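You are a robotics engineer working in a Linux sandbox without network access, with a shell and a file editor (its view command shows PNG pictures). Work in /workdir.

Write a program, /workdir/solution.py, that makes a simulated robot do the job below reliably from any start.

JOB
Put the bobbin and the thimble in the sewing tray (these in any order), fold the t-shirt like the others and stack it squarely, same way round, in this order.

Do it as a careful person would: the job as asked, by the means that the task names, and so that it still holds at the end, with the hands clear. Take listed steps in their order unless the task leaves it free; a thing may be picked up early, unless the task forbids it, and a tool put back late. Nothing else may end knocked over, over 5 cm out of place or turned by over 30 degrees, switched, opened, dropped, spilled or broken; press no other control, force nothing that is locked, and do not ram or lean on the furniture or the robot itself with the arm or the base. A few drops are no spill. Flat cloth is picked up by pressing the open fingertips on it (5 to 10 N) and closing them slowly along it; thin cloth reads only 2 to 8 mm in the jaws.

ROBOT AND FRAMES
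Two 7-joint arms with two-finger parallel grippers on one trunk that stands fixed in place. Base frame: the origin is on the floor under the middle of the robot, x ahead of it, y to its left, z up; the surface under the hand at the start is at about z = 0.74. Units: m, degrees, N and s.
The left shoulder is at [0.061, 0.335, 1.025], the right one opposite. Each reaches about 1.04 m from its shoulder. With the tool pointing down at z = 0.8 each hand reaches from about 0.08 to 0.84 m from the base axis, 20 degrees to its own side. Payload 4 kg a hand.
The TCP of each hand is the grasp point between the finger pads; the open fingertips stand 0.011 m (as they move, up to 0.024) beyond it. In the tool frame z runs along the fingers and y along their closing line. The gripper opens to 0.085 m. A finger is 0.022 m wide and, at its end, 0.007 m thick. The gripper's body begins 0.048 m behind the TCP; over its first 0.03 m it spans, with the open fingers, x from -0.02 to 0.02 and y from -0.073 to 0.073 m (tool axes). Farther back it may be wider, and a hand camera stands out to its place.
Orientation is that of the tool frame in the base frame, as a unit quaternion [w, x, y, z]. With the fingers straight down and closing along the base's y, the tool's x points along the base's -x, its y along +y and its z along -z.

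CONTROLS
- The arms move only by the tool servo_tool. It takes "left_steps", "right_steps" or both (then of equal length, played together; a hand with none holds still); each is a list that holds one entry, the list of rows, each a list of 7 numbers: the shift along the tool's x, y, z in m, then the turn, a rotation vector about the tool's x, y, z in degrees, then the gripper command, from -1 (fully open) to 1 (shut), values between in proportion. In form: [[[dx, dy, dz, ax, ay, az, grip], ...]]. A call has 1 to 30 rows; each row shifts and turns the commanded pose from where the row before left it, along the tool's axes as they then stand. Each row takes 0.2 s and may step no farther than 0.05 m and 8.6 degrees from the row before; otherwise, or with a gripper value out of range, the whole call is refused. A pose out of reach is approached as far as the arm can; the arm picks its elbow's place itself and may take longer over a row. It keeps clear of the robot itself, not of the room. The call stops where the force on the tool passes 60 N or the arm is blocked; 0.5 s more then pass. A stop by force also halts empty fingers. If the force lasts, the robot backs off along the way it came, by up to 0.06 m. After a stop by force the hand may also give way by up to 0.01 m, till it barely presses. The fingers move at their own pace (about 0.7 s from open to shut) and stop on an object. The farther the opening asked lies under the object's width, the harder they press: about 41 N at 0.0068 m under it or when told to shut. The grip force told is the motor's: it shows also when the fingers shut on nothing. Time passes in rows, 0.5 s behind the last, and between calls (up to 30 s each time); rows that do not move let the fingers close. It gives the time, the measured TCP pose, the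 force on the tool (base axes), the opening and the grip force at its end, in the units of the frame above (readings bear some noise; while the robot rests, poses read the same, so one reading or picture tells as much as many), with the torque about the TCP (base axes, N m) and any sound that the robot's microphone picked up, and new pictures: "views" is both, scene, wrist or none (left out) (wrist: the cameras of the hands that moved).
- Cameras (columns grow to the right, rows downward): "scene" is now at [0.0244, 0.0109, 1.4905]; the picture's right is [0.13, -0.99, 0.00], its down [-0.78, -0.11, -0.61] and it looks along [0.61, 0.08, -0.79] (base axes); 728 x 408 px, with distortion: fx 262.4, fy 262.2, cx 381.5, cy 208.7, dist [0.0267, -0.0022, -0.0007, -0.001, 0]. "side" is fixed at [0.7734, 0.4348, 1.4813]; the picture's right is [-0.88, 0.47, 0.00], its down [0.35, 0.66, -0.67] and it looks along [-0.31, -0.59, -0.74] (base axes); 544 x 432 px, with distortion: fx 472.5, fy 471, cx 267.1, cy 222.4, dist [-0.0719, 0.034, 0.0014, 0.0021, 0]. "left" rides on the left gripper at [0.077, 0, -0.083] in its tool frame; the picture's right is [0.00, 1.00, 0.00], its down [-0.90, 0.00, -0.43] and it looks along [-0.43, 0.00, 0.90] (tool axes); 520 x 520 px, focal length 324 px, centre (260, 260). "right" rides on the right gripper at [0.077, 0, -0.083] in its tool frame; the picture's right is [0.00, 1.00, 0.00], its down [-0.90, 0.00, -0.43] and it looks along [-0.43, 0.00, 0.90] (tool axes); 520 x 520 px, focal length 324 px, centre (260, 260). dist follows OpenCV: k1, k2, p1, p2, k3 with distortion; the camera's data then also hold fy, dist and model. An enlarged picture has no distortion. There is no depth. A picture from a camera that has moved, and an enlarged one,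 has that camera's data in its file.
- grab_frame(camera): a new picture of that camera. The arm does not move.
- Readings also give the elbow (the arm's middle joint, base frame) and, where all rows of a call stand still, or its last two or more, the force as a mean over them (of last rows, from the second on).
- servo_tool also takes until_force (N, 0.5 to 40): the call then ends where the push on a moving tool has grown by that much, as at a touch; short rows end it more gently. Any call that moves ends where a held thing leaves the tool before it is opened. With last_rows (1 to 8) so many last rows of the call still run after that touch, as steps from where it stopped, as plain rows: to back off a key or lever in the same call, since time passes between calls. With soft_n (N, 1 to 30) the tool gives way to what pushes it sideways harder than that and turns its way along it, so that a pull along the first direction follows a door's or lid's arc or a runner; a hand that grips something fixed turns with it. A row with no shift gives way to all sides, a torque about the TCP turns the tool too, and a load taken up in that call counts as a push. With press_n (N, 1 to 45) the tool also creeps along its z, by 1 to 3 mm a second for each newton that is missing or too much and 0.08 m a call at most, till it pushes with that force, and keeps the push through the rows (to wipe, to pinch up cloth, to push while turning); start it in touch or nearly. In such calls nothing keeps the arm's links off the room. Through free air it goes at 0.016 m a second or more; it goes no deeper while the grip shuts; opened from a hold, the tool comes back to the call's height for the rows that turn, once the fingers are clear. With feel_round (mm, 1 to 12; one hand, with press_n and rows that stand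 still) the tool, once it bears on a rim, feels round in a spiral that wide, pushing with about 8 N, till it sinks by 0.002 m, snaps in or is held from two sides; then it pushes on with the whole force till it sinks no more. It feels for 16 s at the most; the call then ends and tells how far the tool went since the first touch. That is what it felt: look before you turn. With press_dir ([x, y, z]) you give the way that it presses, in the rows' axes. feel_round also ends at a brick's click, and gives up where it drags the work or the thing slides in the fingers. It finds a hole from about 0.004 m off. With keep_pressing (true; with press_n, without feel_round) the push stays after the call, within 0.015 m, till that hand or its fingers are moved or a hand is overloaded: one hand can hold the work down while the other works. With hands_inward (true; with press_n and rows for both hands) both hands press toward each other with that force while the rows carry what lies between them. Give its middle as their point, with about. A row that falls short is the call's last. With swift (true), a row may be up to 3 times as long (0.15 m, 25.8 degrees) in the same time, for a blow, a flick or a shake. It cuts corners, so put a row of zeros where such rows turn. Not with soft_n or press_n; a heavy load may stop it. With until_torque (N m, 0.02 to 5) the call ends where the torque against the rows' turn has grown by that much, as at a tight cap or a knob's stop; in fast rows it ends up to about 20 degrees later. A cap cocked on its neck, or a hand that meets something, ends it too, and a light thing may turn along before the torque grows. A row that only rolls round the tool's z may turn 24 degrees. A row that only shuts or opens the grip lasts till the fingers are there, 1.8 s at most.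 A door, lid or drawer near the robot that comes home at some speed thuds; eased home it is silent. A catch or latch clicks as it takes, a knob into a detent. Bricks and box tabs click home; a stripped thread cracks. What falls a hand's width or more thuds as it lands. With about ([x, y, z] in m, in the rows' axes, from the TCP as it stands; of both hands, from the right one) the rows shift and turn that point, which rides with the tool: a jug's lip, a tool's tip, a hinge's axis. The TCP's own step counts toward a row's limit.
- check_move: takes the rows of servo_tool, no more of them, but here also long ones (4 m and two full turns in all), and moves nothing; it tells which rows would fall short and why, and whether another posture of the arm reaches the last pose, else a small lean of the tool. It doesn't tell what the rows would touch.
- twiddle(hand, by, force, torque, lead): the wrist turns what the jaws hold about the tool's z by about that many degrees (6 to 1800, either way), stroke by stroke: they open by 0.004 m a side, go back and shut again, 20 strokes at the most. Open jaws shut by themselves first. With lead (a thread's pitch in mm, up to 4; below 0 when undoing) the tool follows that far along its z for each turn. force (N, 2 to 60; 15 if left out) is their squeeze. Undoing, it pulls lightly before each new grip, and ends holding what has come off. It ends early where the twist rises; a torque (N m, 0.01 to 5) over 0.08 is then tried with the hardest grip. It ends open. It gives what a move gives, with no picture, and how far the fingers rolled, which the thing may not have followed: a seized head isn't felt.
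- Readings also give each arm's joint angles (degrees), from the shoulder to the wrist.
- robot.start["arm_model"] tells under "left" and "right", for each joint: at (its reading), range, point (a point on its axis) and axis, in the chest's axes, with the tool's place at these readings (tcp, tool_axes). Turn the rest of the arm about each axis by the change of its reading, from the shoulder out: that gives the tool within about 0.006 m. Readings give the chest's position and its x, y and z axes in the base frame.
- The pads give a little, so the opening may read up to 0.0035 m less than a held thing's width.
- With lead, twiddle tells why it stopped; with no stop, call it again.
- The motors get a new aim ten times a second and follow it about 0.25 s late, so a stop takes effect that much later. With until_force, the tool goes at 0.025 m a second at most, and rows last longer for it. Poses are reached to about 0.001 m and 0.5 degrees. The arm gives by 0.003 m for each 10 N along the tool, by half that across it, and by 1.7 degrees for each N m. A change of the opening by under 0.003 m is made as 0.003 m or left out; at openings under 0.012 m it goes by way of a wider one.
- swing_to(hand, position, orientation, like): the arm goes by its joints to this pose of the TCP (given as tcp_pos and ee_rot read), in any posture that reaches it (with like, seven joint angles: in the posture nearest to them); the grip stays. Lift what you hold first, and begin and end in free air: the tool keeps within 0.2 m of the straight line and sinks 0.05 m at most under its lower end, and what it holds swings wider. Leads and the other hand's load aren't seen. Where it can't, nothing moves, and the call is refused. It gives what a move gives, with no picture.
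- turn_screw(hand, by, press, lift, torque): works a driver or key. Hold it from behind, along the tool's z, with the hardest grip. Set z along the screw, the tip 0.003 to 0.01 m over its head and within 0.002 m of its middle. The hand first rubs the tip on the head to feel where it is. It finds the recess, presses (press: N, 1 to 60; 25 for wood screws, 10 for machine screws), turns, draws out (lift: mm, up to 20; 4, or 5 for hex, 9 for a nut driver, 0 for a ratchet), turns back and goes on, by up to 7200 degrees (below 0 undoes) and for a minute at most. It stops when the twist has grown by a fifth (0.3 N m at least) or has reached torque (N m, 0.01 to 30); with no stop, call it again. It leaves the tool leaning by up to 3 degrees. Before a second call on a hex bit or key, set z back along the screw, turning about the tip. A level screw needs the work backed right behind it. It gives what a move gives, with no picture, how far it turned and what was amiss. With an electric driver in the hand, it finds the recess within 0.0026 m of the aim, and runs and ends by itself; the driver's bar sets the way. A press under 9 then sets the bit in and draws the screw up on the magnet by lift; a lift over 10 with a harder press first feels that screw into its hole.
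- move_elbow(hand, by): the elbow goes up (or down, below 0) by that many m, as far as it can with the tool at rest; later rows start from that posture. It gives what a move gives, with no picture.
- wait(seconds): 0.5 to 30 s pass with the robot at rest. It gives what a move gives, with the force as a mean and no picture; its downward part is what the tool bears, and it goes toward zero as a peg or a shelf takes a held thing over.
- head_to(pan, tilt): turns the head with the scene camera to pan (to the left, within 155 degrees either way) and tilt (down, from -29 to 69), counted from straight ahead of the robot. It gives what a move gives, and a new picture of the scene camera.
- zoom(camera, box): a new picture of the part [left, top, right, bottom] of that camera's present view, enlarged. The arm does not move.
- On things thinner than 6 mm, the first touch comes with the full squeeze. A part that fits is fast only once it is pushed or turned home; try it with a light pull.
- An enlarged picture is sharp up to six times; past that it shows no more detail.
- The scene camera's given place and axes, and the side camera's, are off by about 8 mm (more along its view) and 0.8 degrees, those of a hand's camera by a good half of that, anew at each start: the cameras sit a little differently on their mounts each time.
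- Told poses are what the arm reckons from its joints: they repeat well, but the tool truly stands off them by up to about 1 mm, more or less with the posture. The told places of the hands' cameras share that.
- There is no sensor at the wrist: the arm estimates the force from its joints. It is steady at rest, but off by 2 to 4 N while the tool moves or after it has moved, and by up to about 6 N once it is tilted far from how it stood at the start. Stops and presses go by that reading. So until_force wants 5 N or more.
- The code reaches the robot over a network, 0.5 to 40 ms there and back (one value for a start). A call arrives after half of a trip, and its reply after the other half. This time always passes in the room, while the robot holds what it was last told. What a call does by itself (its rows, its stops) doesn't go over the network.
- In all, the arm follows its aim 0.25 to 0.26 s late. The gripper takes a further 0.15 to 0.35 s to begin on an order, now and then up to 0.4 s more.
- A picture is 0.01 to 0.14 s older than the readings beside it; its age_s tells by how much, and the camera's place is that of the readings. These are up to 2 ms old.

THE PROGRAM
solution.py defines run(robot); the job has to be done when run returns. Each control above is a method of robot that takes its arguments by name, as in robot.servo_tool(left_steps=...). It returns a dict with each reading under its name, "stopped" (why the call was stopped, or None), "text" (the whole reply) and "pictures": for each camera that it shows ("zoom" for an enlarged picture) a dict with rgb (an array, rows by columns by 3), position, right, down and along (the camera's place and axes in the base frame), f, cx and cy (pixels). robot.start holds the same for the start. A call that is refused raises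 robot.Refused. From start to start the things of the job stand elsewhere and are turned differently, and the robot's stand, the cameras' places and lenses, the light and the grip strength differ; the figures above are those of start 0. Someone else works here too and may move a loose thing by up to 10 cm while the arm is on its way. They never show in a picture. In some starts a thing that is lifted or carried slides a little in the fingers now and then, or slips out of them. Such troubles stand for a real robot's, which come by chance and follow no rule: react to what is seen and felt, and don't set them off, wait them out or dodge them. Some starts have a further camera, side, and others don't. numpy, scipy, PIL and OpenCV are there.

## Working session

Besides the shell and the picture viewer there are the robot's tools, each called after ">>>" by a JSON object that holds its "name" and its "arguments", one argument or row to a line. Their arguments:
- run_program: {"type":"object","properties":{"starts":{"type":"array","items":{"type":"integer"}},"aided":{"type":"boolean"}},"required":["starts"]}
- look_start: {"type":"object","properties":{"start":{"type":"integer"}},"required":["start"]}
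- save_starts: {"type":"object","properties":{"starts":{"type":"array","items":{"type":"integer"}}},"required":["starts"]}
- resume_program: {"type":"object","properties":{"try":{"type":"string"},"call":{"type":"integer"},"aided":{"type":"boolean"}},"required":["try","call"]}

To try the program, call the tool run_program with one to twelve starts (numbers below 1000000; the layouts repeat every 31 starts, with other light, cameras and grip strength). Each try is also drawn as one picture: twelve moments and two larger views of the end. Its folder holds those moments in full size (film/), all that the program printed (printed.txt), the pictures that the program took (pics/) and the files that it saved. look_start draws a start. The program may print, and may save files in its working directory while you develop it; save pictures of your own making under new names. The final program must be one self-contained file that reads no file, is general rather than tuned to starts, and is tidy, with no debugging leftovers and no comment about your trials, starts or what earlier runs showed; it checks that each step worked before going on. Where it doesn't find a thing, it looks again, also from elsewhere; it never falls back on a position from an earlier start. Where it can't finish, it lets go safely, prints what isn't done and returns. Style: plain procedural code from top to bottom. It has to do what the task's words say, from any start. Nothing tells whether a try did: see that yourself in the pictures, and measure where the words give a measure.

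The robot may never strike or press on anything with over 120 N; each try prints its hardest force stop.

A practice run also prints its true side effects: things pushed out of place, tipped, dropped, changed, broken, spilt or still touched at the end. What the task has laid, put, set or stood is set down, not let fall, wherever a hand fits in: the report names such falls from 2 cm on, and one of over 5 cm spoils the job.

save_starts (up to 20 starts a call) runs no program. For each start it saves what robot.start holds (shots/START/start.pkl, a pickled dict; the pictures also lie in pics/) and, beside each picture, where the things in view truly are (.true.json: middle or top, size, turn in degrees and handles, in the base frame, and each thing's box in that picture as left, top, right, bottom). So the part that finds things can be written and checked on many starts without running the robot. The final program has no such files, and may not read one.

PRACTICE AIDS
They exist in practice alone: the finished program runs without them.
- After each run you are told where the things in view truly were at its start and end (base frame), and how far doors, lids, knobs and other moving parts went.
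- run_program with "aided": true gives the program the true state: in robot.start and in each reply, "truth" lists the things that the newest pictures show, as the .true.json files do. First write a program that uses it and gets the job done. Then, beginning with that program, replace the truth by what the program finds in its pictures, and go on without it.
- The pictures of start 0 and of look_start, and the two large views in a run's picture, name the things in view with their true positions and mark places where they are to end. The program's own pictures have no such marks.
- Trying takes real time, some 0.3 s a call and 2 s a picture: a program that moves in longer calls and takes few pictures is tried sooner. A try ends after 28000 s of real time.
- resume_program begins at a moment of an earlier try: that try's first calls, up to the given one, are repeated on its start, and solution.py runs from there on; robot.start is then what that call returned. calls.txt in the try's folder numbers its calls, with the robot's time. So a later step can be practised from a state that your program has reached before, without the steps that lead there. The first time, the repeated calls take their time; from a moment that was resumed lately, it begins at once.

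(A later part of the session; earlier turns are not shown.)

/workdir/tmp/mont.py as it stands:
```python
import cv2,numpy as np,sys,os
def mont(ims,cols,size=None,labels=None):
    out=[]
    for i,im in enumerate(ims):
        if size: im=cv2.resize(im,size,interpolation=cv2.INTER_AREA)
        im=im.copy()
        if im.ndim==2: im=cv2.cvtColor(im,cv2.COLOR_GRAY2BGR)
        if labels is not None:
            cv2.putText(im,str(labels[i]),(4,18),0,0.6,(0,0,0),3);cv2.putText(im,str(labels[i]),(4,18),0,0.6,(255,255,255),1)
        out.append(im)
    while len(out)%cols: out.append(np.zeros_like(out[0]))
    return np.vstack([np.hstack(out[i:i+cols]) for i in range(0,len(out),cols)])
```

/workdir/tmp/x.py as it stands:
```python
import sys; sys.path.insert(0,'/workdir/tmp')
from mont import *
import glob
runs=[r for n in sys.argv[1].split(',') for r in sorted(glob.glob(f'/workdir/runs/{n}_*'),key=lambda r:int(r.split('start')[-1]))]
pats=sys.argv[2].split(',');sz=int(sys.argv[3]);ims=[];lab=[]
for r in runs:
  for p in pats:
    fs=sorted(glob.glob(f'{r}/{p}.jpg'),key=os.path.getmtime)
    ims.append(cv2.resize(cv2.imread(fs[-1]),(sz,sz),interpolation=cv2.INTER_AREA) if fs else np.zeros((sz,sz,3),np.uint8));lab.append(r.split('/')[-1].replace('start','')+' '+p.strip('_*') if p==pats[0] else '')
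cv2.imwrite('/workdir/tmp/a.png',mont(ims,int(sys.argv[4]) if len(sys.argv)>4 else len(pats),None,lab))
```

>>> {"name": "run_program", "arguments": {
  "starts": [31,32,33,35,37,38,40,41,43,49,54,56]
}}

```text
start 31: the program ran to its end; ended at 530 s after 211 calls; force stops 0; side effects: none; picture: runs/035_start31/film.png
truly, at the start (base frame, m): bobbin middle [0.543, -0.034, 0.759], turned -164.0 degrees; tee tray top [0.632, 0.14, 0.744], turned 0.0 degrees; thimble middle [0.504, 0.032, 0.751], turned 64.0 degrees; baby t-shirt middle [0.728, -0.117, 0.763], its own corners (two of the hem, then the upper outer ends) [[0.775, -0.174, 0.775], [0.625, -0.151, 0.742], [0.73, -0.019, 0.741], [0.797, -0.16, 0.767]], the middle of its top edge [0.786, -0.172, 0.742], 25% lying open; reel divider middle [0.517, 0.29, 0.771], turned 0.0 degrees; end cheek middle [0.555, 0.275, 0.771], turned 0.0 degrees; reel divider middle [0.593, 0.29, 0.771], turned 0.0 degrees; reel divider middle [0.631, 0.29, 0.771], turned 0.0 degrees; upright holder middle [0.612, 0.29, 0.747], turned 0.0 degrees; sewing tray middle [0.632, 0.14, 0.754], turned 0.0 degrees; end cheek middle [0.669, 0.275, 0.771], turned 0.0 degrees; folded baby t-shirt middle [0.737, -0.322, 0.77], turned -83.0 degrees; folded baby t-shirt middle [0.747, -0.314, 0.75], turned -86.0 degrees; reel divider middle [0.707, 0.29, 0.771], turned 0.0 degrees; guide bar middle [0.485, 0.475, 0.764], turned -180.0 degrees; rod knob middle [0.517, 0.475, 0.759], turned -180.0 degrees
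truly, at the end (base frame, m): bobbin middle [0.606, 0.141, 0.763], turned -134.0 degrees; tee tray top [0.632, 0.14, 0.744], turned 0.0 degrees; thimble middle [0.659, 0.14, 0.755], turned 94.0 degrees; baby t-shirt middle [0.72, -0.321, 0.793], its own corners (two of the hem, then the upper outer ends) [[0.784, -0.274, 0.783], [0.798, -0.361, 0.786], [0.704, -0.263, 0.794], [0.752, -0.331, 0.792]], the middle of its top edge [0.819, -0.319, 0.783], 28% lying open; guide bar middle [0.485, 0.475, 0.764], turned -180.0 degrees; rod knob middle [0.517, 0.475, 0.759], turned -180.0 degrees; rod holder middle [0.517, 0.475, 0.752], turned -90.0 degrees; reel rod middle [0.549, 0.478, 0.764], turned -180.0 degrees; reel divider middle [0.517, 0.29, 0.771], turned 0.0 degrees; end cheek middle [0.555, 0.275, 0.771], turned 0.0 degrees; reel divider middle [0.593, 0.29, 0.771], turned 0.0 degrees; reel divider middle [0.631, 0.29, 0.771], turned 0.0 degrees; upright holder middle [0.612, 0.29, 0.747], turned 0.0 degrees; dispenser board middle [0.681, 0.475, 0.75], turned -90.0 degrees; end cheek middle [0.669, 0.275, 0.771], turned 0.0 degrees; folded baby t-shirt middle [0.737, -0.323, 0.77], turned -83.0 degrees

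start 32: the program ran to its end; ended at 183 s after 69 calls; force stops 1, the hardest at 60 N; side effects: bobbin was let fall 2 cm into its place; picture: runs/035_start32/film.png
truly, at the start (base frame, m): bobbin middle [0.41, -0.063, 0.759], turned 29.0 degrees; tee tray top [0.532, 0.14, 0.744], turned 0.0 degrees; thimble middle [0.453, -0.006, 0.751], turned -49.0 degrees; baby t-shirt middle [0.579, -0.047, 0.763], its own corners (two of the hem, then the upper outer ends) [[0.636, -0.095, 0.775], [0.484, -0.1, 0.742], [0.563, 0.049, 0.741], [0.655, -0.077, 0.767]], the middle of its top edge [0.647, -0.091, 0.742], 25% lying open; folded baby t-shirt middle [0.507, -0.346, 0.77], turned -66.0 degrees; sewing tray middle [0.532, 0.14, 0.754], turned 0.0 degrees; reel divider middle [0.531, 0.29, 0.771], turned 0.0 degrees; reel divider middle [0.493, 0.29, 0.771], turned 0.0 degrees; end cheek middle [0.569, 0.275, 0.771], turned 0.0 degrees; end cheek middle [0.455, 0.275, 0.771], turned 0.0 degrees; folded baby t-shirt middle [0.513, -0.334, 0.75], turned -69.0 degrees; reel divider middle [0.607, 0.29, 0.771], turned 0.0 degrees; reel divider middle [0.417, 0.29, 0.771], turned 0.0 degrees; upright holder middle [0.512, 0.29, 0.747], turned 0.0 degrees; rod knob middle [0.417, 0.475, 0.759], turned -180.0 degrees; dispenser board middle [0.581, 0.475, 0.75], turned -90.0 degrees
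truly, at the end (base frame, m): bobbin middle [0.516, 0.144, 0.763], turned 57.0 degrees; tee tray top [0.529, 0.153, 0.744], turned 3.0 degrees; thimble middle [0.548, 0.126, 0.755], turned 49.0 degrees; baby t-shirt middle [0.579, -0.047, 0.762], its own corners (two of the hem, then the upper outer ends) [[0.636, -0.094, 0.774], [0.484, -0.099, 0.742], [0.563, 0.049, 0.741], [0.657, -0.076, 0.767]], the middle of its top edge [0.647, -0.091, 0.742], 25% lying open; guide bar middle [0.385, 0.475, 0.764], turned -180.0 degrees; rod knob middle [0.417, 0.475, 0.759], turned -180.0 degrees; reel rod middle [0.449, 0.478, 0.764], turned -180.0 degrees; rod holder middle [0.417, 0.475, 0.752], turned -90.0 degrees; reel divider middle [0.417, 0.29, 0.771], turned 0.0 degrees; end cheek middle [0.455, 0.275, 0.771], turned 0.0 degrees; sewing tray middle [0.529, 0.153, 0.754], turned 3.0 degrees; reel divider middle [0.493, 0.29, 0.771], turned 0.0 degrees; reel divider middle [0.531, 0.29, 0.771], turned 0.0 degrees; dispenser board middle [0.581, 0.475, 0.75], turned -90.0 degrees; upright holder middle [0.512, 0.29, 0.747], turned 0.0 degrees; end cheek middle [0.569, 0.275, 0.771], turned 0.0 degrees
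Not done: not flat

start 33: the program ran to its end; ended at 289 s after 104 calls; force stops 0; side effects: none; picture: runs/035_start33/film.png
truly, at the start (base frame, m): bobbin middle [0.351, -0.08, 0.759], turned 168.0 degrees; tee tray top [0.432, 0.14, 0.744], turned 0.0 degrees; thimble middle [0.369, -0.288, 0.751], turned 134.0 degrees; baby t-shirt middle [0.55, -0.131, 0.763], its own corners (two of the hem, then the upper outer ends) [[0.603, -0.183, 0.775], [0.451, -0.176, 0.742], [0.541, -0.034, 0.741], [0.623, -0.166, 0.767]], the middle of its top edge [0.614, -0.18, 0.742], 25% lying open; sewing tray middle [0.432, 0.14, 0.754], turned 0.0 degrees; folded baby t-shirt middle [0.496, -0.36, 0.77], turned -86.0 degrees; folded baby t-shirt middle [0.506, -0.354, 0.75], turned -88.0 degrees; end cheek middle [0.469, 0.275, 0.771], turned 0.0 degrees; reel divider middle [0.431, 0.29, 0.771], turned 0.0 degrees; reel divider middle [0.507, 0.29, 0.771], turned 0.0 degrees; reel divider middle [0.393, 0.29, 0.771], turned 0.0 degrees; end cheek middle [0.355, 0.275, 0.771], turned 0.0 degrees; upright holder middle [0.412, 0.29, 0.747], turned 0.0 degrees; reel divider middle [0.317, 0.29, 0.771], turned 0.0 degrees
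truly, at the end (base frame, m): bobbin middle [0.404, 0.139, 0.763], turned -133.0 degrees; tee tray top [0.432, 0.14, 0.744], turned 0.0 degrees; thimble middle [0.463, 0.14, 0.755], turned 119.0 degrees; baby t-shirt middle [0.439, -0.091, 0.746], its own corners (two of the hem, then the upper outer ends) [[0.504, -0.268, 0.742], [0.355, -0.25, 0.75], [0.448, -0.016, 0.767], [0.621, -0.024, 0.75]], the middle of its top edge [0.425, 0.058, 0.742], 73% lying open; reel rod middle [0.349, 0.478, 0.764], turned -180.0 degrees; rod knob middle [0.317, 0.475, 0.759], turned -180.0 degrees; guide bar middle [0.285, 0.475, 0.764], turned -180.0 degrees; rod holder middle [0.317, 0.475, 0.752], turned -90.0 degrees; dispenser board middle [0.481, 0.475, 0.75], turned -90.0 degrees; reel divider middle [0.393, 0.29, 0.771], turned 0.0 degrees; reel divider middle [0.431, 0.29, 0.771], turned 0.0 degrees; end cheek middle [0.355, 0.275, 0.771], turned 0.0 degrees; reel divider middle [0.317, 0.29, 0.771], turned 0.0 degrees; end cheek middle [0.469, 0.275, 0.771], turned 0.0 degrees; upright holder middle [0.412, 0.29, 0.747], turned 0.0 degrees; reel divider middle [0.507, 0.29, 0.771], turned 0.0 degrees
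Not done: the work is out of the arms' safe reach

start 35: the program ran to its end; ended at 556 s after 207 calls; force stops 0; side effects: none; picture: runs/035_start35/film.png
truly, at the start (base frame, m): bobbin middle [0.612, -0.089, 0.759], turned -114.0 degrees; tee tray top [0.632, 0.09, 0.744], turned 0.0 degrees; thimble middle [0.523, 0.012, 0.751], turned -98.0 degrees; baby t-shirt middle [0.703, -0.172, 0.763], its own corners (two of the hem, then the upper outer ends) [[0.744, -0.234, 0.775], [0.597, -0.196, 0.742], [0.714, -0.076, 0.741], [0.767, -0.222, 0.767]], the middle of its top edge [0.755, -0.234, 0.742], 25% lying open; reel divider middle [0.517, 0.24, 0.771], turned 0.0 degrees; end cheek middle [0.555, 0.225, 0.771], turned 0.0 degrees; reel divider middle [0.593, 0.24, 0.771], turned 0.0 degrees; reel divider middle [0.631, 0.24, 0.771], turned 0.0 degrees; upright holder middle [0.612, 0.24, 0.747], turned 0.0 degrees; end cheek middle [0.669, 0.225, 0.771], turned 0.0 degrees; sewing tray middle [0.632, 0.09, 0.754], turned 0.0 degrees; reel divider middle [0.707, 0.24, 0.771], turned 0.0 degrees; guide bar middle [0.486, 0.425, 0.764], turned -180.0 degrees; rod knob middle [0.517, 0.425, 0.759], turned -180.0 degrees; rod holder middle [0.517, 0.425, 0.752], turned -90.0 degrees; reel rod middle [0.55, 0.428, 0.764], turned -180.0 degrees
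truly, at the end (base frame, m): bobbin middle [0.603, 0.091, 0.763], turned -161.0 degrees; tee tray top [0.632, 0.09, 0.744], turned 0.0 degrees; thimble middle [0.656, 0.091, 0.755], turned -68.0 degrees; baby t-shirt middle [0.589, -0.381, 0.794], its own corners (two of the hem, then the upper outer ends) [[0.67, -0.356, 0.782], [0.596, -0.402, 0.782], [0.616, -0.357, 0.796], [0.596, -0.426, 0.8]], the middle of its top edge [0.681, -0.423, 0.784], 30% lying open; guide bar middle [0.486, 0.425, 0.764], turned -180.0 degrees; rod knob middle [0.517, 0.425, 0.759], turned -180.0 degrees; reel rod middle [0.55, 0.428, 0.764], turned -180.0 degrees; rod holder middle [0.517, 0.425, 0.752], turned -90.0 degrees; folded baby t-shirt middle [0.609, -0.388, 0.77], turned -112.0 degrees; reel divider middle [0.517, 0.24, 0.771], turned 0.0 degrees; folded baby t-shirt middle [0.617, -0.392, 0.75], turned -114.0 degrees; end cheek middle [0.555, 0.225, 0.771], turned 0.0 degrees; reel divider middle [0.593, 0.24, 0.771], turned 0.0 degrees; dispenser board middle [0.681, 0.425, 0.75], turned -90.0 degrees; reel divider middle [0.631, 0.24, 0.771], turned 0.0 degrees; upright holder middle [0.612, 0.24, 0.747], turned 0.0 degrees

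start 37: the program ran to its end; ended at 548 s after 199 calls; force stops 0; side effects: none; picture: runs/035_start37/film.png
truly, at the start (base frame, m): bobbin middle [0.608, -0.175, 0.759], turned -174.0 degrees; tee tray top [0.632, 0.04, 0.744], turned 0.0 degrees; thimble middle [0.417, -0.244, 0.751], turned 21.0 degrees; baby t-shirt middle [0.715, -0.252, 0.763], its own corners (two of the hem, then the upper outer ends) [[0.765, -0.307, 0.775], [0.614, -0.292, 0.742], [0.711, -0.155, 0.741], [0.786, -0.291, 0.767]], the middle of its top edge [0.776, -0.305, 0.742], 25% lying open; reel divider middle [0.517, 0.19, 0.771], turned 0.0 degrees; end cheek middle [0.555, 0.175, 0.771], turned 0.0 degrees; reel divider middle [0.593, 0.19, 0.771], turned 0.0 degrees; sewing tray middle [0.632, 0.04, 0.754], turned 0.0 degrees; reel divider middle [0.631, 0.19, 0.771], turned 0.0 degrees; upright holder middle [0.612, 0.19, 0.747], turned 0.0 degrees; folded baby t-shirt middle [0.781, -0.456, 0.77], turned -76.0 degrees; end cheek middle [0.669, 0.175, 0.771], turned 0.0 degrees; folded baby t-shirt middle [0.788, -0.445, 0.75], turned -78.0 degrees; guide bar middle [0.486, 0.375, 0.764], turned -180.0 degrees; reel divider middle [0.707, 0.19, 0.771], turned 0.0 degrees; rod knob middle [0.517, 0.375, 0.759], turned -180.0 degrees
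truly, at the end (base frame, m): bobbin middle [0.606, 0.042, 0.763], turned 170.0 degrees; tee tray top [0.632, 0.04, 0.744], turned 0.0 degrees; thimble middle [0.657, 0.042, 0.755], turned 67.0 degrees; baby t-shirt middle [0.78, -0.46, 0.793], its own corners (two of the hem, then the upper outer ends) [[0.825, -0.402, 0.787], [0.84, -0.506, 0.787], [0.805, -0.449, 0.799], [0.833, -0.449, 0.781]], the middle of its top edge [0.879, -0.457, 0.772], 28% lying open; guide bar middle [0.486, 0.375, 0.764], turned -180.0 degrees; rod knob middle [0.517, 0.375, 0.759], turned -180.0 degrees; reel rod middle [0.55, 0.378, 0.764], turned -180.0 degrees; rod holder middle [0.517, 0.375, 0.752], turned -90.0 degrees; reel divider middle [0.517, 0.19, 0.771], turned 0.0 degrees; end cheek middle [0.555, 0.175, 0.771], turned 0.0 degrees; dispenser board middle [0.681, 0.375, 0.75], turned -90.0 degrees; reel divider middle [0.593, 0.19, 0.771], turned 0.0 degrees

start 38: the program ran to its end; ended at 524 s after 214 calls; force stops 0; side effects: none; picture: runs/035_start38/film.png
truly, at the start (base frame, m): bobbin middle [0.435, -0.225, 0.759], turned 47.0 degrees; tee tray top [0.582, 0.09, 0.744], turned 0.0 degrees; thimble middle [0.41, -0.076, 0.751], turned -172.0 degrees; baby t-shirt middle [0.593, -0.136, 0.763], its own corners (two of the hem, then the upper outer ends) [[0.627, -0.202, 0.775], [0.485, -0.148, 0.742], [0.614, -0.041, 0.741], [0.652, -0.193, 0.767]], the middle of its top edge [0.638, -0.203, 0.742], 25% lying open; folded baby t-shirt middle [0.556, -0.402, 0.77], turned -75.0 degrees; folded baby t-shirt middle [0.564, -0.391, 0.75], turned -77.0 degrees; sewing tray middle [0.582, 0.09, 0.754], turned 0.0 degrees; reel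 divider middle [0.467, 0.24, 0.771], turned 0.0 degrees; end cheek middle [0.505, 0.225, 0.771], turned 0.0 degrees; reel divider middle [0.543, 0.24, 0.771], turned 0.0 degrees; reel divider middle [0.581, 0.24, 0.771], turned 0.0 degrees; end cheek middle [0.619, 0.225, 0.771], turned 0.0 degrees; upright holder middle [0.562, 0.24, 0.747], turned 0.0 degrees; reel divider middle [0.657, 0.24, 0.771], turned 0.0 degrees
truly, at the end (base frame, m): bobbin middle [0.556, 0.091, 0.763], turned 46.0 degrees; tee tray top [0.582, 0.09, 0.744], turned 0.0 degrees; thimble middle [0.609, 0.089, 0.755], turned -128.0 degrees; baby t-shirt middle [0.593, -0.388, 0.791], its own corners (two of the hem, then the upper outer ends) [[0.608, -0.305, 0.756], [0.596, -0.477, 0.773], [0.657, -0.449, 0.783], [0.693, -0.355, 0.741]], the middle of its top edge [0.609, -0.35, 0.782], 32% lying open; guide bar middle [0.436, 0.425, 0.764], turned -180.0 degrees; rod knob middle [0.467, 0.425, 0.759], turned -180.0 degrees; reel rod middle [0.5, 0.428, 0.764], turned -180.0 degrees; rod holder middle [0.467, 0.425, 0.752], turned -90.0 degrees; folded baby t-shirt middle [0.556, -0.402, 0.77], turned -75.0 degrees; folded baby t-shirt middle [0.564, -0.391, 0.75], turned -77.0 degrees; reel divider middle [0.467, 0.24, 0.771], turned 0.0 degrees; end cheek middle [0.505, 0.225, 0.771], turned 0.0 degrees; reel divider middle [0.543, 0.24, 0.771], turned 0.0 degrees; dispenser board middle [0.631, 0.425, 0.75], turned -90.0 degrees; reel divider middle [0.581, 0.24, 0.771], turned 0.0 degrees; upright holder middle [0.562, 0.24, 0.747], turned 0.0 degrees

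start 40: the program ran to its end; ended at 485 s after 180 calls; force stops 0; side effects: none; picture: runs/035_start40/film.png
truly, at the start (base frame, m): bobbin middle [0.456, 0.015, 0.759], turned -32.0 degrees; tee tray top [0.582, 0.14, 0.744], turned 0.0 degrees; thimble middle [0.543, -0.222, 0.751], turned -56.0 degrees; baby t-shirt middle [0.693, -0.075, 0.763], its own corners (two of the hem, then the upper outer ends) [[0.737, -0.134, 0.775], [0.589, -0.105, 0.742], [0.699, 0.022, 0.741], [0.76, -0.122, 0.767]], the middle of its top edge [0.749, -0.134, 0.742], 25% lying open; sewing tray middle [0.582, 0.14, 0.754], turned 0.0 degrees; end cheek middle [0.505, 0.275, 0.771], turned 0.0 degrees; reel divider middle [0.543, 0.29, 0.771], turned 0.0 degrees; reel divider middle [0.581, 0.29, 0.771], turned 0.0 degrees; reel divider middle [0.467, 0.29, 0.771], turned 0.0 degrees; end cheek middle [0.619, 0.275, 0.771], turned 0.0 degrees; upright holder middle [0.562, 0.29, 0.747], turned 0.0 degrees; reel divider middle [0.657, 0.29, 0.771], turned 0.0 degrees; folded baby t-shirt middle [0.617, -0.397, 0.77], turned -88.0 degrees; folded baby t-shirt middle [0.625, -0.393, 0.75], turned -91.0 degrees; rod knob middle [0.468, 0.475, 0.759], turned -180.0 degrees
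truly, at the end (base frame, m): bobbin middle [0.559, 0.141, 0.763], turned -2.0 degrees; tee tray top [0.582, 0.14, 0.744], turned 0.0 degrees; thimble middle [0.608, 0.14, 0.755], turned -71.0 degrees; baby t-shirt middle [0.603, -0.397, 0.792], its own corners (two of the hem, then the upper outer ends) [[0.657, -0.341, 0.782], [0.655, -0.486, 0.767], [0.614, -0.36, 0.791], [0.641, -0.411, 0.796]], the middle of its top edge [0.699, -0.411, 0.786], 34% lying open; guide bar middle [0.436, 0.475, 0.764], turned -180.0 degrees; rod knob middle [0.468, 0.475, 0.759], turned -180.0 degrees; reel rod middle [0.5, 0.478, 0.764], turned -180.0 degrees; rod holder middle [0.467, 0.475, 0.752], turned -90.0 degrees; reel divider middle [0.467, 0.29, 0.771], turned 0.0 degrees; end cheek middle [0.505, 0.275, 0.771], turned 0.0 degrees; folded baby t-shirt middle [0.617, -0.397, 0.77], turned -88.0 degrees; reel divider middle [0.543, 0.29, 0.771], turned 0.0 degrees; folded baby t-shirt middle [0.625, -0.393, 0.75], turned -91.0 degrees; reel divider middle [0.581, 0.29, 0.771], turned 0.0 degrees; upright holder middle [0.562, 0.29, 0.747], turned 0.0 degrees; dispenser board middle [0.631, 0.475, 0.75], turned -90.0 degrees

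start 41: the program ran to its end; ended at 517 s after 196 calls; force stops 0; side effects: none; picture: runs/035_start41/film.png
truly, at the start (base frame, m): bobbin middle [0.403, -0.148, 0.759], turned 141.0 degrees; tee tray top [0.528, -0.16, 0.744], turned 96.0 degrees; thimble middle [0.466, -0.418, 0.751], turned 80.0 degrees; baby t-shirt middle [0.596, -0.386, 0.763], its own corners (two of the hem, then the upper outer ends) [[0.665, -0.414, 0.775], [0.522, -0.465, 0.742], [0.551, -0.299, 0.741], [0.678, -0.391, 0.767]], the middle of its top edge [0.674, -0.407, 0.742], 25% lying open; folded baby t-shirt middle [0.65, -0.601, 0.77], turned -56.0 degrees; folded baby t-shirt middle [0.653, -0.594, 0.75], turned -59.0 degrees; reel divider middle [0.543, 0.04, 0.771], turned 0.0 degrees; end cheek middle [0.505, 0.025, 0.771], turned 0.0 degrees; reel divider middle [0.581, 0.04, 0.771], turned 0.0 degrees; end cheek middle [0.619, 0.025, 0.771], turned 0.0 degrees; reel divider middle [0.467, 0.04, 0.771], turned 0.0 degrees; reel divider middle [0.657, 0.04, 0.771], turned 0.0 degrees; upright holder middle [0.562, 0.04, 0.747], turned 0.0 degrees; sewing tray middle [0.528, -0.16, 0.754], turned 96.0 degrees; rod knob middle [0.468, 0.225, 0.759], turned -180.0 degrees; guide bar middle [0.436, 0.225, 0.764], turned -180.0 degrees
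truly, at the end (base frame, m): bobbin middle [0.526, -0.133, 0.763], turned -168.0 degrees; tee tray top [0.528, -0.16, 0.744], turned 96.0 degrees; thimble middle [0.531, -0.187, 0.755], turned 11.0 degrees; baby t-shirt middle [0.634, -0.608, 0.792], its own corners (two of the hem, then the upper outer ends) [[0.625, -0.509, 0.767], [0.707, -0.656, 0.782], [0.628, -0.588, 0.802], [0.672, -0.563, 0.784]], the middle of its top edge [0.715, -0.581, 0.784], 33% lying open; reel rod middle [0.5, 0.228, 0.764], turned -180.0 degrees; guide bar middle [0.436, 0.225, 0.764], turned -180.0 degrees; rod knob middle [0.468, 0.225, 0.759], turned -180.0 degrees; rod holder middle [0.467, 0.225, 0.752], turned -90.0 degrees; folded baby t-shirt middle [0.645, -0.606, 0.77], turned -55.0 degrees; folded baby t-shirt middle [0.648, -0.6, 0.75], turned -57.0 degrees; sewing tray middle [0.528, -0.16, 0.754], turned 96.0 degrees; dispenser board middle [0.631, 0.225, 0.75], turned -90.0 degrees

start 43: the program ran to its end; ended at 502 s after 190 calls; force stops 0; side effects: none; picture: runs/035_start43/film.png
truly, at the start (base frame, m): bobbin middle [0.572, -0.124, 0.759], turned 1.0 degrees; tee tray top [0.632, 0.04, 0.744], turned 0.0 degrees; thimble middle [0.449, -0.119, 0.751], turned -21.0 degrees; baby t-shirt middle [0.654, -0.223, 0.763], its own corners (two of the hem, then the upper outer ends) [[0.716, -0.263, 0.775], [0.567, -0.288, 0.742], [0.625, -0.13, 0.741], [0.733, -0.243, 0.767]], the middle of its top edge [0.726, -0.258, 0.742], 24% lying open; reel divider middle [0.517, 0.19, 0.771], turned 0.0 degrees; end cheek middle [0.555, 0.175, 0.771], turned 0.0 degrees; reel divider middle [0.593, 0.19, 0.771], turned 0.0 degrees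; reel divider middle [0.631, 0.19, 0.771], turned 0.0 degrees; sewing tray middle [0.632, 0.04, 0.754], turned 0.0 degrees; upright holder middle [0.612, 0.19, 0.747], turned 0.0 degrees; end cheek middle [0.669, 0.175, 0.771], turned 0.0 degrees; folded baby t-shirt middle [0.633, -0.424, 0.77], turned -107.0 degrees; reel divider middle [0.707, 0.19, 0.771], turned 0.0 degrees; folded baby t-shirt middle [0.641, -0.431, 0.75], turned -109.0 degrees; guide bar middle [0.486, 0.375, 0.764], turned -180.0 degrees; rod knob middle [0.517, 0.375, 0.759], turned -180.0 degrees
truly, at the end (base frame, m): bobbin middle [0.607, 0.038, 0.763], turned -14.0 degrees; tee tray top [0.632, 0.04, 0.744], turned 0.0 degrees; thimble middle [0.66, 0.039, 0.755], turned 17.0 degrees; baby t-shirt middle [0.617, -0.424, 0.791], its own corners (two of the hem, then the upper outer ends) [[0.712, -0.363, 0.77], [0.65, -0.522, 0.768], [0.578, -0.452, 0.785], [0.65, -0.431, 0.789]], the middle of its top edge [0.689, -0.463, 0.782], 33% lying open; guide bar middle [0.486, 0.375, 0.764], turned -180.0 degrees; rod knob middle [0.517, 0.375, 0.759], turned -180.0 degrees; reel rod middle [0.55, 0.378, 0.764], turned -180.0 degrees; rod holder middle [0.517, 0.375, 0.752], turned -90.0 degrees; folded baby t-shirt middle [0.633, -0.424, 0.77], turned -107.0 degrees; folded baby t-shirt middle [0.641, -0.431, 0.75], turned -109.0 degrees; reel divider middle [0.517, 0.19, 0.771], turned 0.0 degrees; end cheek middle [0.555, 0.175, 0.771], turned 0.0 degrees; dispenser board middle [0.681, 0.375, 0.75], turned -90.0 degrees; reel divider middle [0.593, 0.19, 0.771], turned 0.0 degrees

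start 49: the program ran to its end; ended at 538 s after 217 calls; force stops 0; side effects: none; picture: runs/035_start49/film.png
truly, at the start (base frame, m): bobbin middle [0.451, -0.216, 0.759], turned -38.0 degrees; tee tray top [0.46, 0.06, 0.744], turned -146.0 degrees; thimble middle [0.482, -0.109, 0.751], turned 140.0 degrees; baby t-shirt middle [0.607, -0.163, 0.763], its own corners (two of the hem, then the upper outer ends) [[0.668, -0.203, 0.775], [0.518, -0.225, 0.742], [0.58, -0.069, 0.741], [0.685, -0.184, 0.767]], the middle of its top edge [0.679, -0.199, 0.742], 25% lying open; sewing tray middle [0.46, 0.06, 0.754], turned -146.0 degrees; end cheek middle [0.569, 0.225, 0.771], turned 0.0 degrees; reel divider middle [0.531, 0.24, 0.771], turned 0.0 degrees; reel divider middle [0.493, 0.24, 0.771], turned 0.0 degrees; folded baby t-shirt middle [0.544, -0.389, 0.77], turned -100.0 degrees; end cheek middle [0.455, 0.225, 0.771], turned 0.0 degrees; reel divider middle [0.607, 0.24, 0.771], turned 0.0 degrees; upright holder middle [0.512, 0.24, 0.747], turned 0.0 degrees; reel divider middle [0.417, 0.24, 0.771], turned 0.0 degrees; folded baby t-shirt middle [0.552, -0.395, 0.75], turned -103.0 degrees; dispenser board middle [0.581, 0.425, 0.75], turned -90.0 degrees; rod knob middle [0.418, 0.425, 0.759], turned -180.0 degrees
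truly, at the end (base frame, m): bobbin middle [0.439, 0.044, 0.763], turned -50.0 degrees; tee tray top [0.46, 0.06, 0.744], turned -146.0 degrees; thimble middle [0.484, 0.073, 0.755], turned 144.0 degrees; baby t-shirt middle [0.533, -0.396, 0.792], its own corners (two of the hem, then the upper outer ends) [[0.589, -0.33, 0.782], [0.559, -0.482, 0.774], [0.576, -0.399, 0.781], [0.549, -0.423, 0.8]], the middle of its top edge [0.634, -0.399, 0.782], 35% lying open; guide bar middle [0.386, 0.425, 0.764], turned -180.0 degrees; rod knob middle [0.418, 0.425, 0.759], turned -180.0 degrees; reel rod middle [0.45, 0.428, 0.764], turned -180.0 degrees; rod holder middle [0.417, 0.425, 0.752], turned -90.0 degrees; folded baby t-shirt middle [0.544, -0.389, 0.77], turned -100.0 degrees; folded baby t-shirt middle [0.552, -0.395, 0.75], turned -103.0 degrees; reel divider middle [0.417, 0.24, 0.771], turned 0.0 degrees; dispenser board middle [0.581, 0.425, 0.75], turned -90.0 degrees; end cheek middle [0.455, 0.225, 0.771], turned 0.0 degrees; reel divider middle [0.493, 0.24, 0.771], turned 0.0 degrees; reel divider middle [0.531, 0.24, 0.771], turned 0.0 degrees; upright holder middle [0.512, 0.24, 0.747], turned 0.0 degrees

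start 54: the program ran to its end; ended at 552 s after 206 calls; force stops 0; side effects: none; picture: runs/035_start54/film.png
truly, at the start (base frame, m): bobbin middle [0.505, -0.071, 0.759], turned 177.0 degrees; tee tray top [0.514, 0.072, 0.744], turned -19.0 degrees; thimble middle [0.439, -0.172, 0.751], turned 119.0 degrees; baby t-shirt middle [0.731, -0.208, 0.763], its own corners (two of the hem, then the upper outer ends) [[0.793, -0.247, 0.775], [0.644, -0.273, 0.742], [0.702, -0.115, 0.741], [0.81, -0.227, 0.767]], the middle of its top edge [0.804, -0.243, 0.742], 25% lying open; sewing tray middle [0.514, 0.072, 0.754], turned -19.0 degrees; reel divider middle [0.517, 0.24, 0.771], turned 0.0 degrees; end cheek middle [0.555, 0.225, 0.771], turned 0.0 degrees; reel divider middle [0.593, 0.24, 0.771], turned 0.0 degrees; folded baby t-shirt middle [0.667, -0.394, 0.77], turned -121.0 degrees; reel divider middle [0.631, 0.24, 0.771], turned 0.0 degrees; upright holder middle [0.612, 0.24, 0.747], turned 0.0 degrees; folded baby t-shirt middle [0.675, -0.395, 0.75], turned -124.0 degrees; end cheek middle [0.669, 0.225, 0.771], turned 0.0 degrees; reel divider middle [0.707, 0.24, 0.771], turned 0.0 degrees
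truly, at the end (base frame, m): bobbin middle [0.539, 0.063, 0.763], turned 173.0 degrees; tee tray top [0.514, 0.072, 0.744], turned -19.0 degrees; thimble middle [0.492, 0.082, 0.755], turned 85.0 degrees; baby t-shirt middle [0.658, -0.382, 0.793], its own corners (two of the hem, then the upper outer ends) [[0.729, -0.357, 0.782], [0.676, -0.486, 0.785], [0.682, -0.347, 0.796], [0.668, -0.427, 0.801]], the middle of its top edge [0.727, -0.44, 0.782], 33% lying open; guide bar middle [0.486, 0.425, 0.764], turned -180.0 degrees; rod knob middle [0.517, 0.425, 0.759], turned -180.0 degrees; reel rod middle [0.55, 0.428, 0.764], turned -180.0 degrees; rod holder middle [0.517, 0.425, 0.752], turned -90.0 degrees; reel divider middle [0.517, 0.24, 0.771], turned 0.0 degrees; end cheek middle [0.555, 0.225, 0.771], turned 0.0 degrees; folded baby t-shirt middle [0.667, -0.394, 0.77], turned -121.0 degrees; reel divider middle [0.593, 0.24, 0.771], turned 0.0 degrees; folded baby t-shirt middle [0.675, -0.395, 0.75], turned -124.0 degrees; dispenser board middle [0.681, 0.425, 0.75], turned -90.0 degrees; reel divider middle [0.631, 0.24, 0.771], turned 0.0 degrees; upright holder middle [0.612, 0.24, 0.747], turned 0.0 degrees

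start 56: the program ran to its end; ended at 509 s after 197 calls; force stops 0; side effects: none; picture: runs/035_start56/film.png
truly, at the start (base frame, m): bobbin middle [0.509, 0.111, 0.759], turned 71.0 degrees; tee tray top [0.632, 0.14, 0.744], turned 0.0 degrees; thimble middle [0.559, -0.156, 0.751], turned -14.0 degrees; baby t-shirt middle [0.706, -0.128, 0.763], its own corners (two of the hem, then the upper outer ends) [[0.765, -0.172, 0.775], [0.614, -0.186, 0.742], [0.683, -0.033, 0.741], [0.783, -0.153, 0.767]], the middle of its top edge [0.776, -0.167, 0.742], 25% lying open; end cheek middle [0.555, 0.275, 0.771], turned 0.0 degrees; reel divider middle [0.517, 0.29, 0.771], turned 0.0 degrees; sewing tray middle [0.632, 0.14, 0.754], turned 0.0 degrees; reel divider middle [0.593, 0.29, 0.771], turned 0.0 degrees; reel divider middle [0.631, 0.29, 0.771], turned 0.0 degrees; upright holder middle [0.612, 0.29, 0.747], turned 0.0 degrees; end cheek middle [0.669, 0.275, 0.771], turned 0.0 degrees; reel divider middle [0.707, 0.29, 0.771], turned 0.0 degrees; folded baby t-shirt middle [0.58, -0.339, 0.77], turned -66.0 degrees; folded baby t-shirt middle [0.586, -0.327, 0.75], turned -68.0 degrees; guide bar middle [0.485, 0.475, 0.764], turned -180.0 degrees; rod knob middle [0.517, 0.475, 0.759], turned -180.0 degrees
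truly, at the end (base frame, m): bobbin middle [0.606, 0.141, 0.763], turned 56.0 degrees; tee tray top [0.632, 0.14, 0.744], turned 0.0 degrees; thimble middle [0.661, 0.14, 0.755], turned 32.0 degrees; baby t-shirt middle [0.587, -0.339, 0.794], its own corners (two of the hem, then the upper outer ends) [[0.609, -0.239, 0.778], [0.67, -0.377, 0.784], [0.603, -0.312, 0.795], [0.645, -0.332, 0.794]], the middle of its top edge [0.668, -0.31, 0.776], 30% lying open; guide bar middle [0.485, 0.475, 0.764], turned -180.0 degrees; rod knob middle [0.517, 0.475, 0.759], turned -180.0 degrees; folded baby t-shirt middle [0.58, -0.339, 0.77], turned -66.0 degrees; rod holder middle [0.517, 0.475, 0.752], turned -90.0 degrees; reel rod middle [0.549, 0.478, 0.764], turned -180.0 degrees; reel divider middle [0.517, 0.29, 0.771], turned 0.0 degrees; folded baby t-shirt middle [0.586, -0.327, 0.75], turned -68.0 degrees; end cheek middle [0.555, 0.275, 0.771], turned 0.0 degrees; reel divider middle [0.593, 0.29, 0.771], turned 0.0 degrees; reel divider middle [0.631, 0.29, 0.771], turned 0.0 degrees; upright holder middle [0.612, 0.29, 0.747], turned 0.0 degrees; dispenser board middle [0.681, 0.475, 0.75], turned -90.0 degrees
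```

```bash
cd /workdir && python3 tmp/x.py 035 'flat_*,strip_*,bundle_*,end' 240 8; for r in runs/035_*; do echo $r $(grep -h TUNE $r/log.txt | cut -c8-) $(grep -h -E "STOP|GIVEUP" $r/log.txt | cut -c1-150); done
```

```text
runs/035_start31 {'wide': 0, 'first': -1, 'hk': 1.0} 341 STOP stopped in row 3 (left hand): the held thing left the tool; the commanded pose is now the measured one [30. 44. -6. 78. 2. 57. 58.] [ 18. 502 STOP stopped in row 2 (right hand): the held thing left the tool; the commanded pose is now the measured one [-18. 5. 3. 102. -1. 73. 1.]
runs/035_start32 {'wide': 0, 'first': 1, 'hk': 0.8} 167 STOP stopped in row 4 (left hand): the force on the tool passed its limit at 60 N (the readings are from after the [ 29. 52. 0. 77. 0. 51. 183 GIVEUP not flat
runs/035_start33 {'wide': 0.012, 'first': 1, 'hk': 0.8} 289 GIVEUP the work is out of the arms' safe reach
runs/035_start35 {'wide': 0.012, 'first': -1, 'hk': 0.8} 374 STOP stopped in row 3 (right hand): the held thing left the tool; the commanded pose is now the measured one [ 20. 70. -18. 26. 5. 66. 57.]
runs/035_start37 {'wide': 0, 'first': 1, 'hk': 1.0} 365 STOP stopped in row 3 (right hand): the held thing left the tool; the commanded pose is now the measured one [38. 68. -8. 25. 10. 80. 98.] [ 18.
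runs/035_start38 {'wide': 0, 'first': 1, 'hk': 0.8}
runs/035_start40 {'wide': 0.012, 'first': -1, 'hk': 0.8}
runs/035_start41 {'wide': 0.012, 'first': 1, 'hk': 0.8}
runs/035_start43 {'wide': 0.012, 'first': 1, 'hk': 1.0} 356 STOP stopped in row 3 (right hand): the held thing left the tool; the commanded pose is now the measured one [ 22. 72. -15. 25. 5. 57. 41.]
runs/035_start49 {'wide': 0, 'first': -1, 'hk': 0.8} 362 STOP stopped in row 3 (right hand): the held thing left the tool; the commanded pose is now the measured one [ 27. 68. -15. 26. 15. 81. 96.] 454 STOP stopped in row 3 (right hand): the held thing left the tool; the commanded pose is now the measured one [-17. 5. 4. 101. -0. 74. 1.]
runs/035_start54 {'wide': 0, 'first': -1, 'hk': 0.8} 369 STOP stopped in row 3 (right hand): the held thing left the tool; the commanded pose is now the measured one [ 28. 70. -8. 25. 10. 66. -16.]
runs/035_start56 {'wide': 0, 'first': -1, 'hk': 0.8} 348 STOP stopped in row 3 (left hand): the held thing left the tool; the commanded pose is now the measured one [36. 40. 1. 86. -2. 51. 12.] [ 19. 5
```

View /workdir/tmp/a.png

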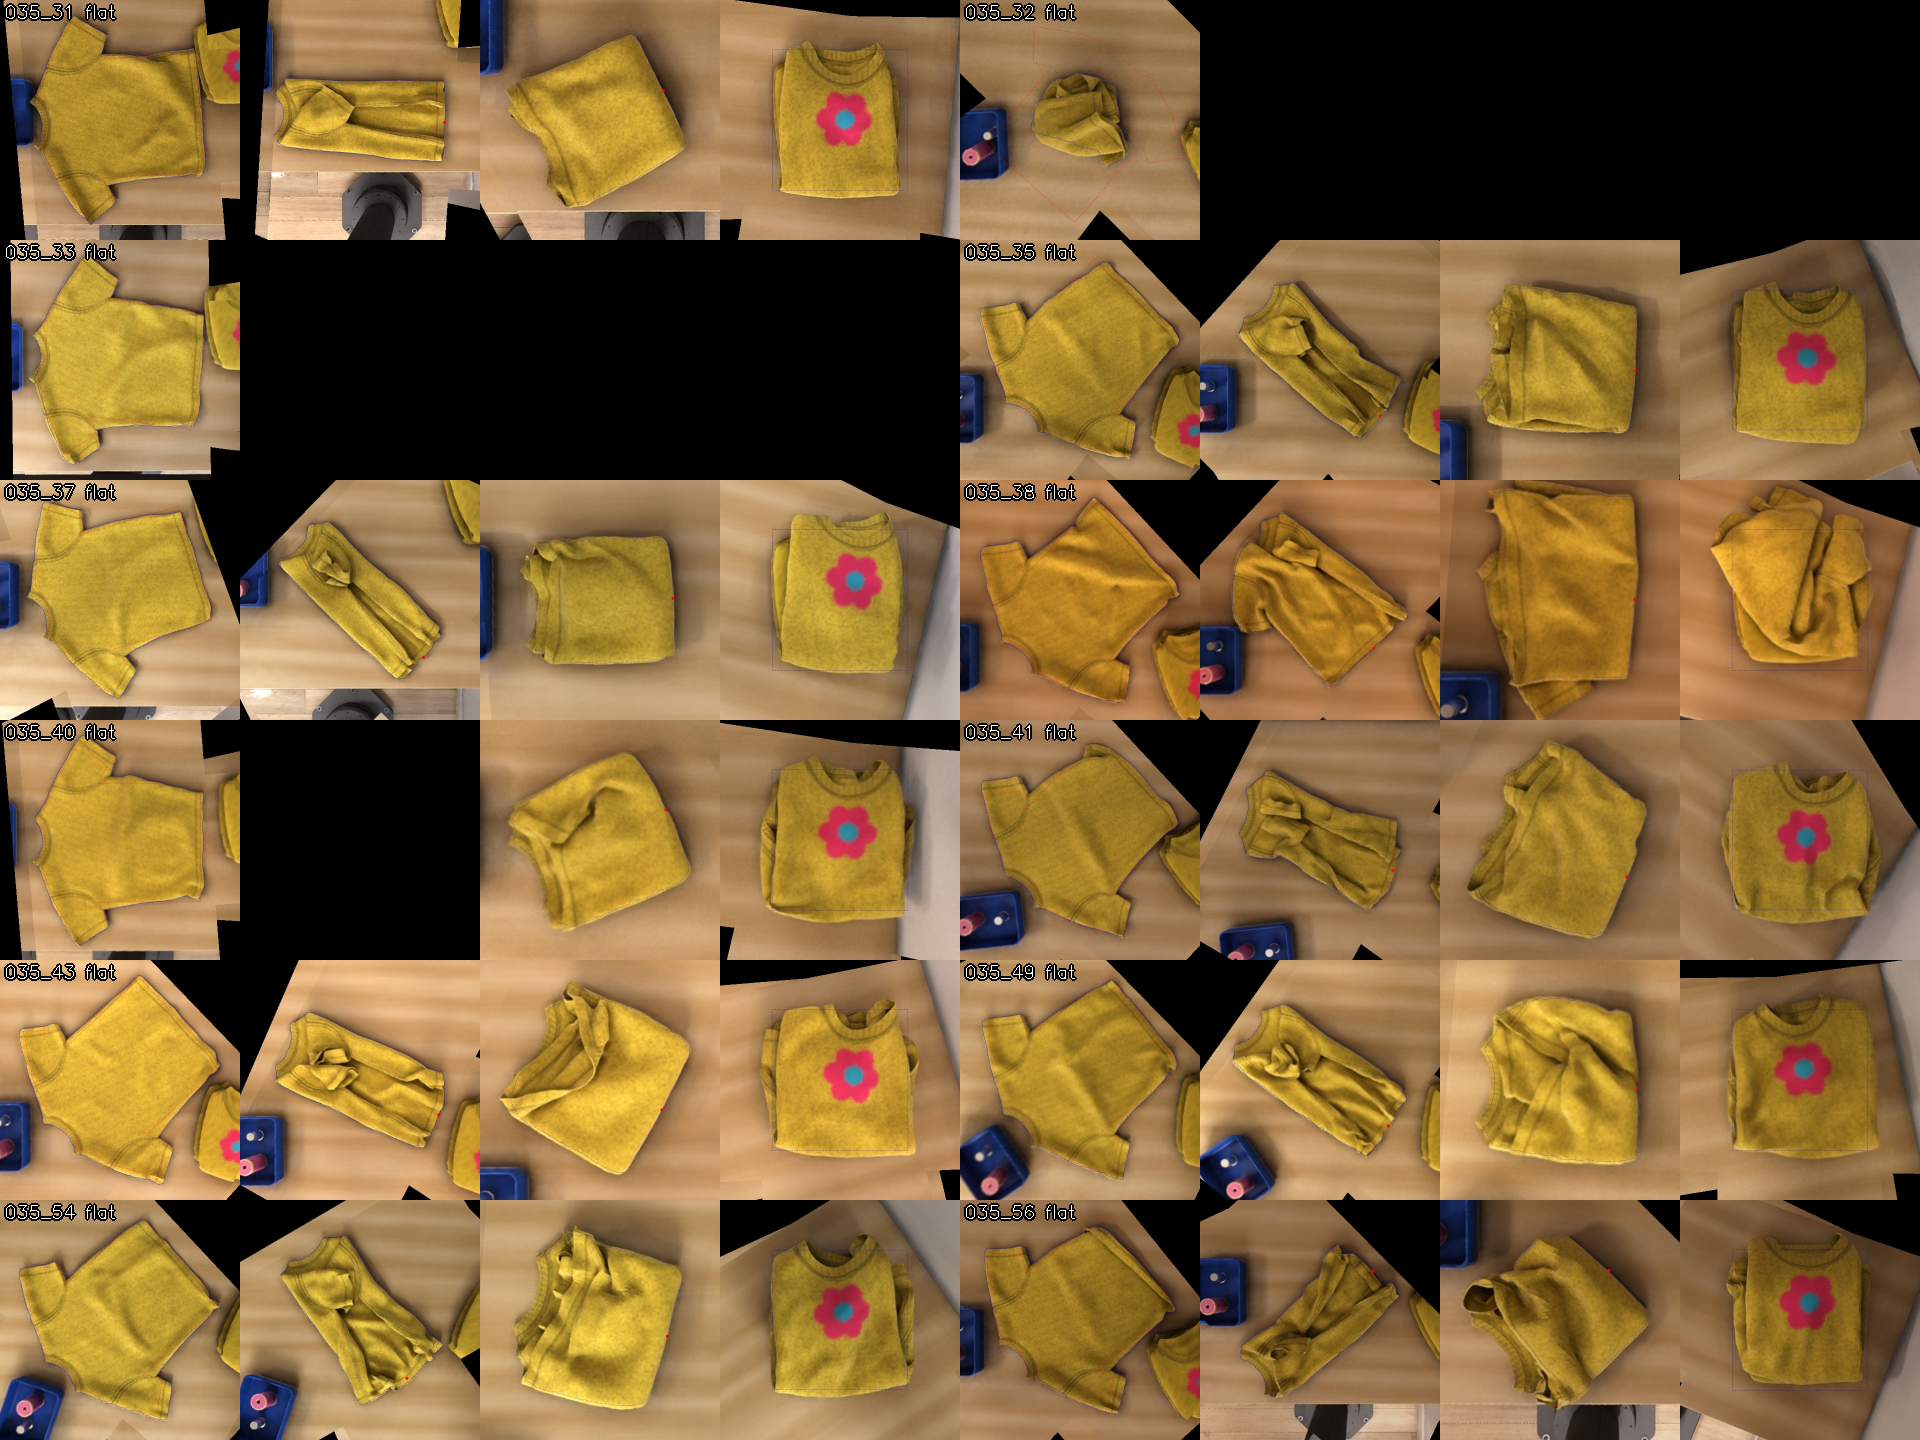

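```bash
cd /workdir && cut -c1-220 runs/035_start32/log.txt | tail -22; echo; cut -c1-260 runs/035_start33/log.txt | tail -7; echo; grep -A16 " flat " runs/035_start38/log.txt | cut -c1-220; python3 tmp/x.py 035 'end,endH' 320 6
```

```text
77 mount ([ 1.4 -2.3  4.8 -0.3 -0.3 -0.1] [ 0.6 -2.   1.   0.2 -0.6 -0.4]) table (0.2581 0.3037) (0.9437 0.496) tray ([0.532 0.14 ] 180 [0.126 0.096]) pile ([ 0.502 -0.347] 22 [0.165 0.158]) rest ([  0.379   0.448   1.02
77 part bobbin 0.6396 [ 0.407 -0.064]
77 part thimble 0.7854 [ 0.451 -0.004]
98 part bobbin 0.5182 [ 0.407 -0.06 ]
98 hover bobbin left [ 0.41  -0.064] [ 0.409 -0.063]
102 grip bobbin 0.0299 True
106 set [  0.506   0.139   0.774 179.656   0.115  -0.   ] stopped in row 5 (left hand): the force on the tool changed by as much as was asked; the commanded pose now lies on the row's line, as far along as the tool got
113 part bobbin 0.6614 [0.506 0.138]
116 part thimble 0.6394 [ 0.451 -0.004]
116 hover thimble left [ 0.451 -0.005] [ 0.452 -0.006]
120 grip thimble 0.0188 True
125 set [  0.559   0.141   0.749 180.458  -0.116   0.343] stopped in row 8 (left hand): the force on the tool changed by as much as was asked; the commanded pose now lies on the row's line, as far along as the tool got
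131 part thimble 0.7582 [0.559 0.142]
131 left out ()
131 lies (0.869 [ 0.739 -0.223] 135.3 0.02883 0.006109)
145 heap (84.71 69.85 60.05 45.57 37.11 36.7 35.38) top None
145 route lay 5.855 {'left': 0, 'right': 0} real 248 None
145     left (167,0,0) (167,-0,0) (167,-0,-0) (167,-1,-0) (212,0,-1) (257,4,0) (254,15,2) (258,15,13) (259,-10,4) (258,-2,1) (258,-0,0) (258,-0,0) (258,-0,0)
145     right (-244,-0,-0) (-244,-0,-0) (-244,-0,-0) (-244,0,-0) (-196,0,-3) (-143,10,-5) (-131,46,15) (-141,41,16) (-150,7,-1) (-152,2,-0) (-153,0,0) (-153,0,0) (-153,0,0)
167 STOP stopped in row 4 (left hand): the force on the tool passed its limit at 60 N (the readings are from after the  [ 29.  52.   0.  77.   0.  51. -16.] [ 26.  29.   2. 100.  -0.  51. -87.] [-2.  2.  2.] [-1.  1. -1.
183 flat (([0.444 0.058] -41.04) 0.07286 0.1288) top None
183 GIVEUP not flat

262 carry None (0.0024 0.0024)
289 side-1 (([ 0.403 -0.26 ] 82.81) 0.004908 [[-0.077 -0.08  -0.082 -0.081 -0.084 -0.091 -0.092] [ 0.116  0.117  0.119  0.121  0.167  0.194  0.141]]) top None
289 route side 1095 {'left': 0, 'right': 1} real 705 (-32.05 -9.872)
289 worst (l.trunk -8.5@7)
289     left (56,-11,-15) (58,-2,-4) (58,-2,-2) (57,-3,-4) (57,-5,-15) (56,14,-22) (54,28,0) (58,56,17) (73,64,27) (75,71,27)
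289     right (-102,0,-2) (-101,0,-2) (-100,0,-2) (-100,-0,-1) (-100,-4,-2) (-100,8,-10) (-100,16,-20) (-101,25,-33) (-101,25,-32) (-109,30,-24)
289 GIVEUP the work is out of the arms' safe reach

220 flat (([ 0.803 -0.28 ] 135.1) 0.007741 0.04063) top None
220 route side 15.43 {'left': 1, 'right': 0} real 468 (-102.5 206.4)
220     left (169,-1,-6) (168,2,-1) (167,1,-2) (167,1,-2) (167,1,-2) (167,-10,-14) (167,-16,-28) (167,-19,-37) (168,-21,-51) (170,-19,-44)
220     right (-228,-2,-12) (-231,-3,-11) (-241,-1,-3) (-244,0,-0) (-244,2,0) (-244,-6,-13) (-244,-3,-22) (-242,-0,-30) (-242,2,-29) (-241,5,-28)
226 refused left [-16.4   5.1   3.8 101.5  -0.3  73.2   0.5] [ 50.061  66.299   0.274  26.02   -5.088  83.277 -38.986] it found no way there; nothing moved
229 refused left [ 16.5  35.9   1.3  63.3  -2.1  78.7 -19.9] [ 50.061  66.299   0.274  26.02   -5.088  83.277 -38.986] it found no way there; nothing moved
230 refused left [ 32.9  51.3  -0.7  44.2  -2.2  81.3 -30.5] [ 50.061  66.299   0.274  26.02   -5.088  83.277 -38.986] it found no way there; nothing moved
241 pinch left [  0.509  -0.238   0.818 168.739   0.474  -4.54 ] 0 28.6
245 pinch left [  0.509  -0.237   0.81  168.739   0.474  -4.54 ] 0 29.2
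250 pinch left [  0.509  -0.239   0.807 168.739   0.36   -4.529] 0 28.6
264 side-1 (([ 0.804 -0.28 ] 130) 0.004252 [[-0.128 -0.13  -0.134 -0.141 -0.208 -0.211 -0.145] [ 0.128  0.119  0.116  0.118  0.171  0.195  0.134]]) top None
264 route side 7.691 {'left': 1, 'right': 1} real 509 (88.78 44.89)
264     left (178,13,-4) (179,12,-0) (179,11,-3) (179,12,-2) (179,12,-1) (179,15,10) (179,28,23) (179,34,29) (179,34,29) (179,34,29)
264     right (-226,27,4) (-225,27,3) (-223,21,-2) (-218,26,-19) (-225,20,-3) (-225,15,10) (-225,27,24) (-225,34,28) (-225,33,26) (-225,35,29)
279 pinch left [  0.79    0.022   0.744 178.386  12.274  -0.977] 0.0027 35.8
283 pinch right [   0.889   -0.195    0.748 -218.529   25.944  -19.031] 0.0027 35.7
287 carry None (0.0027 0.0023)
```

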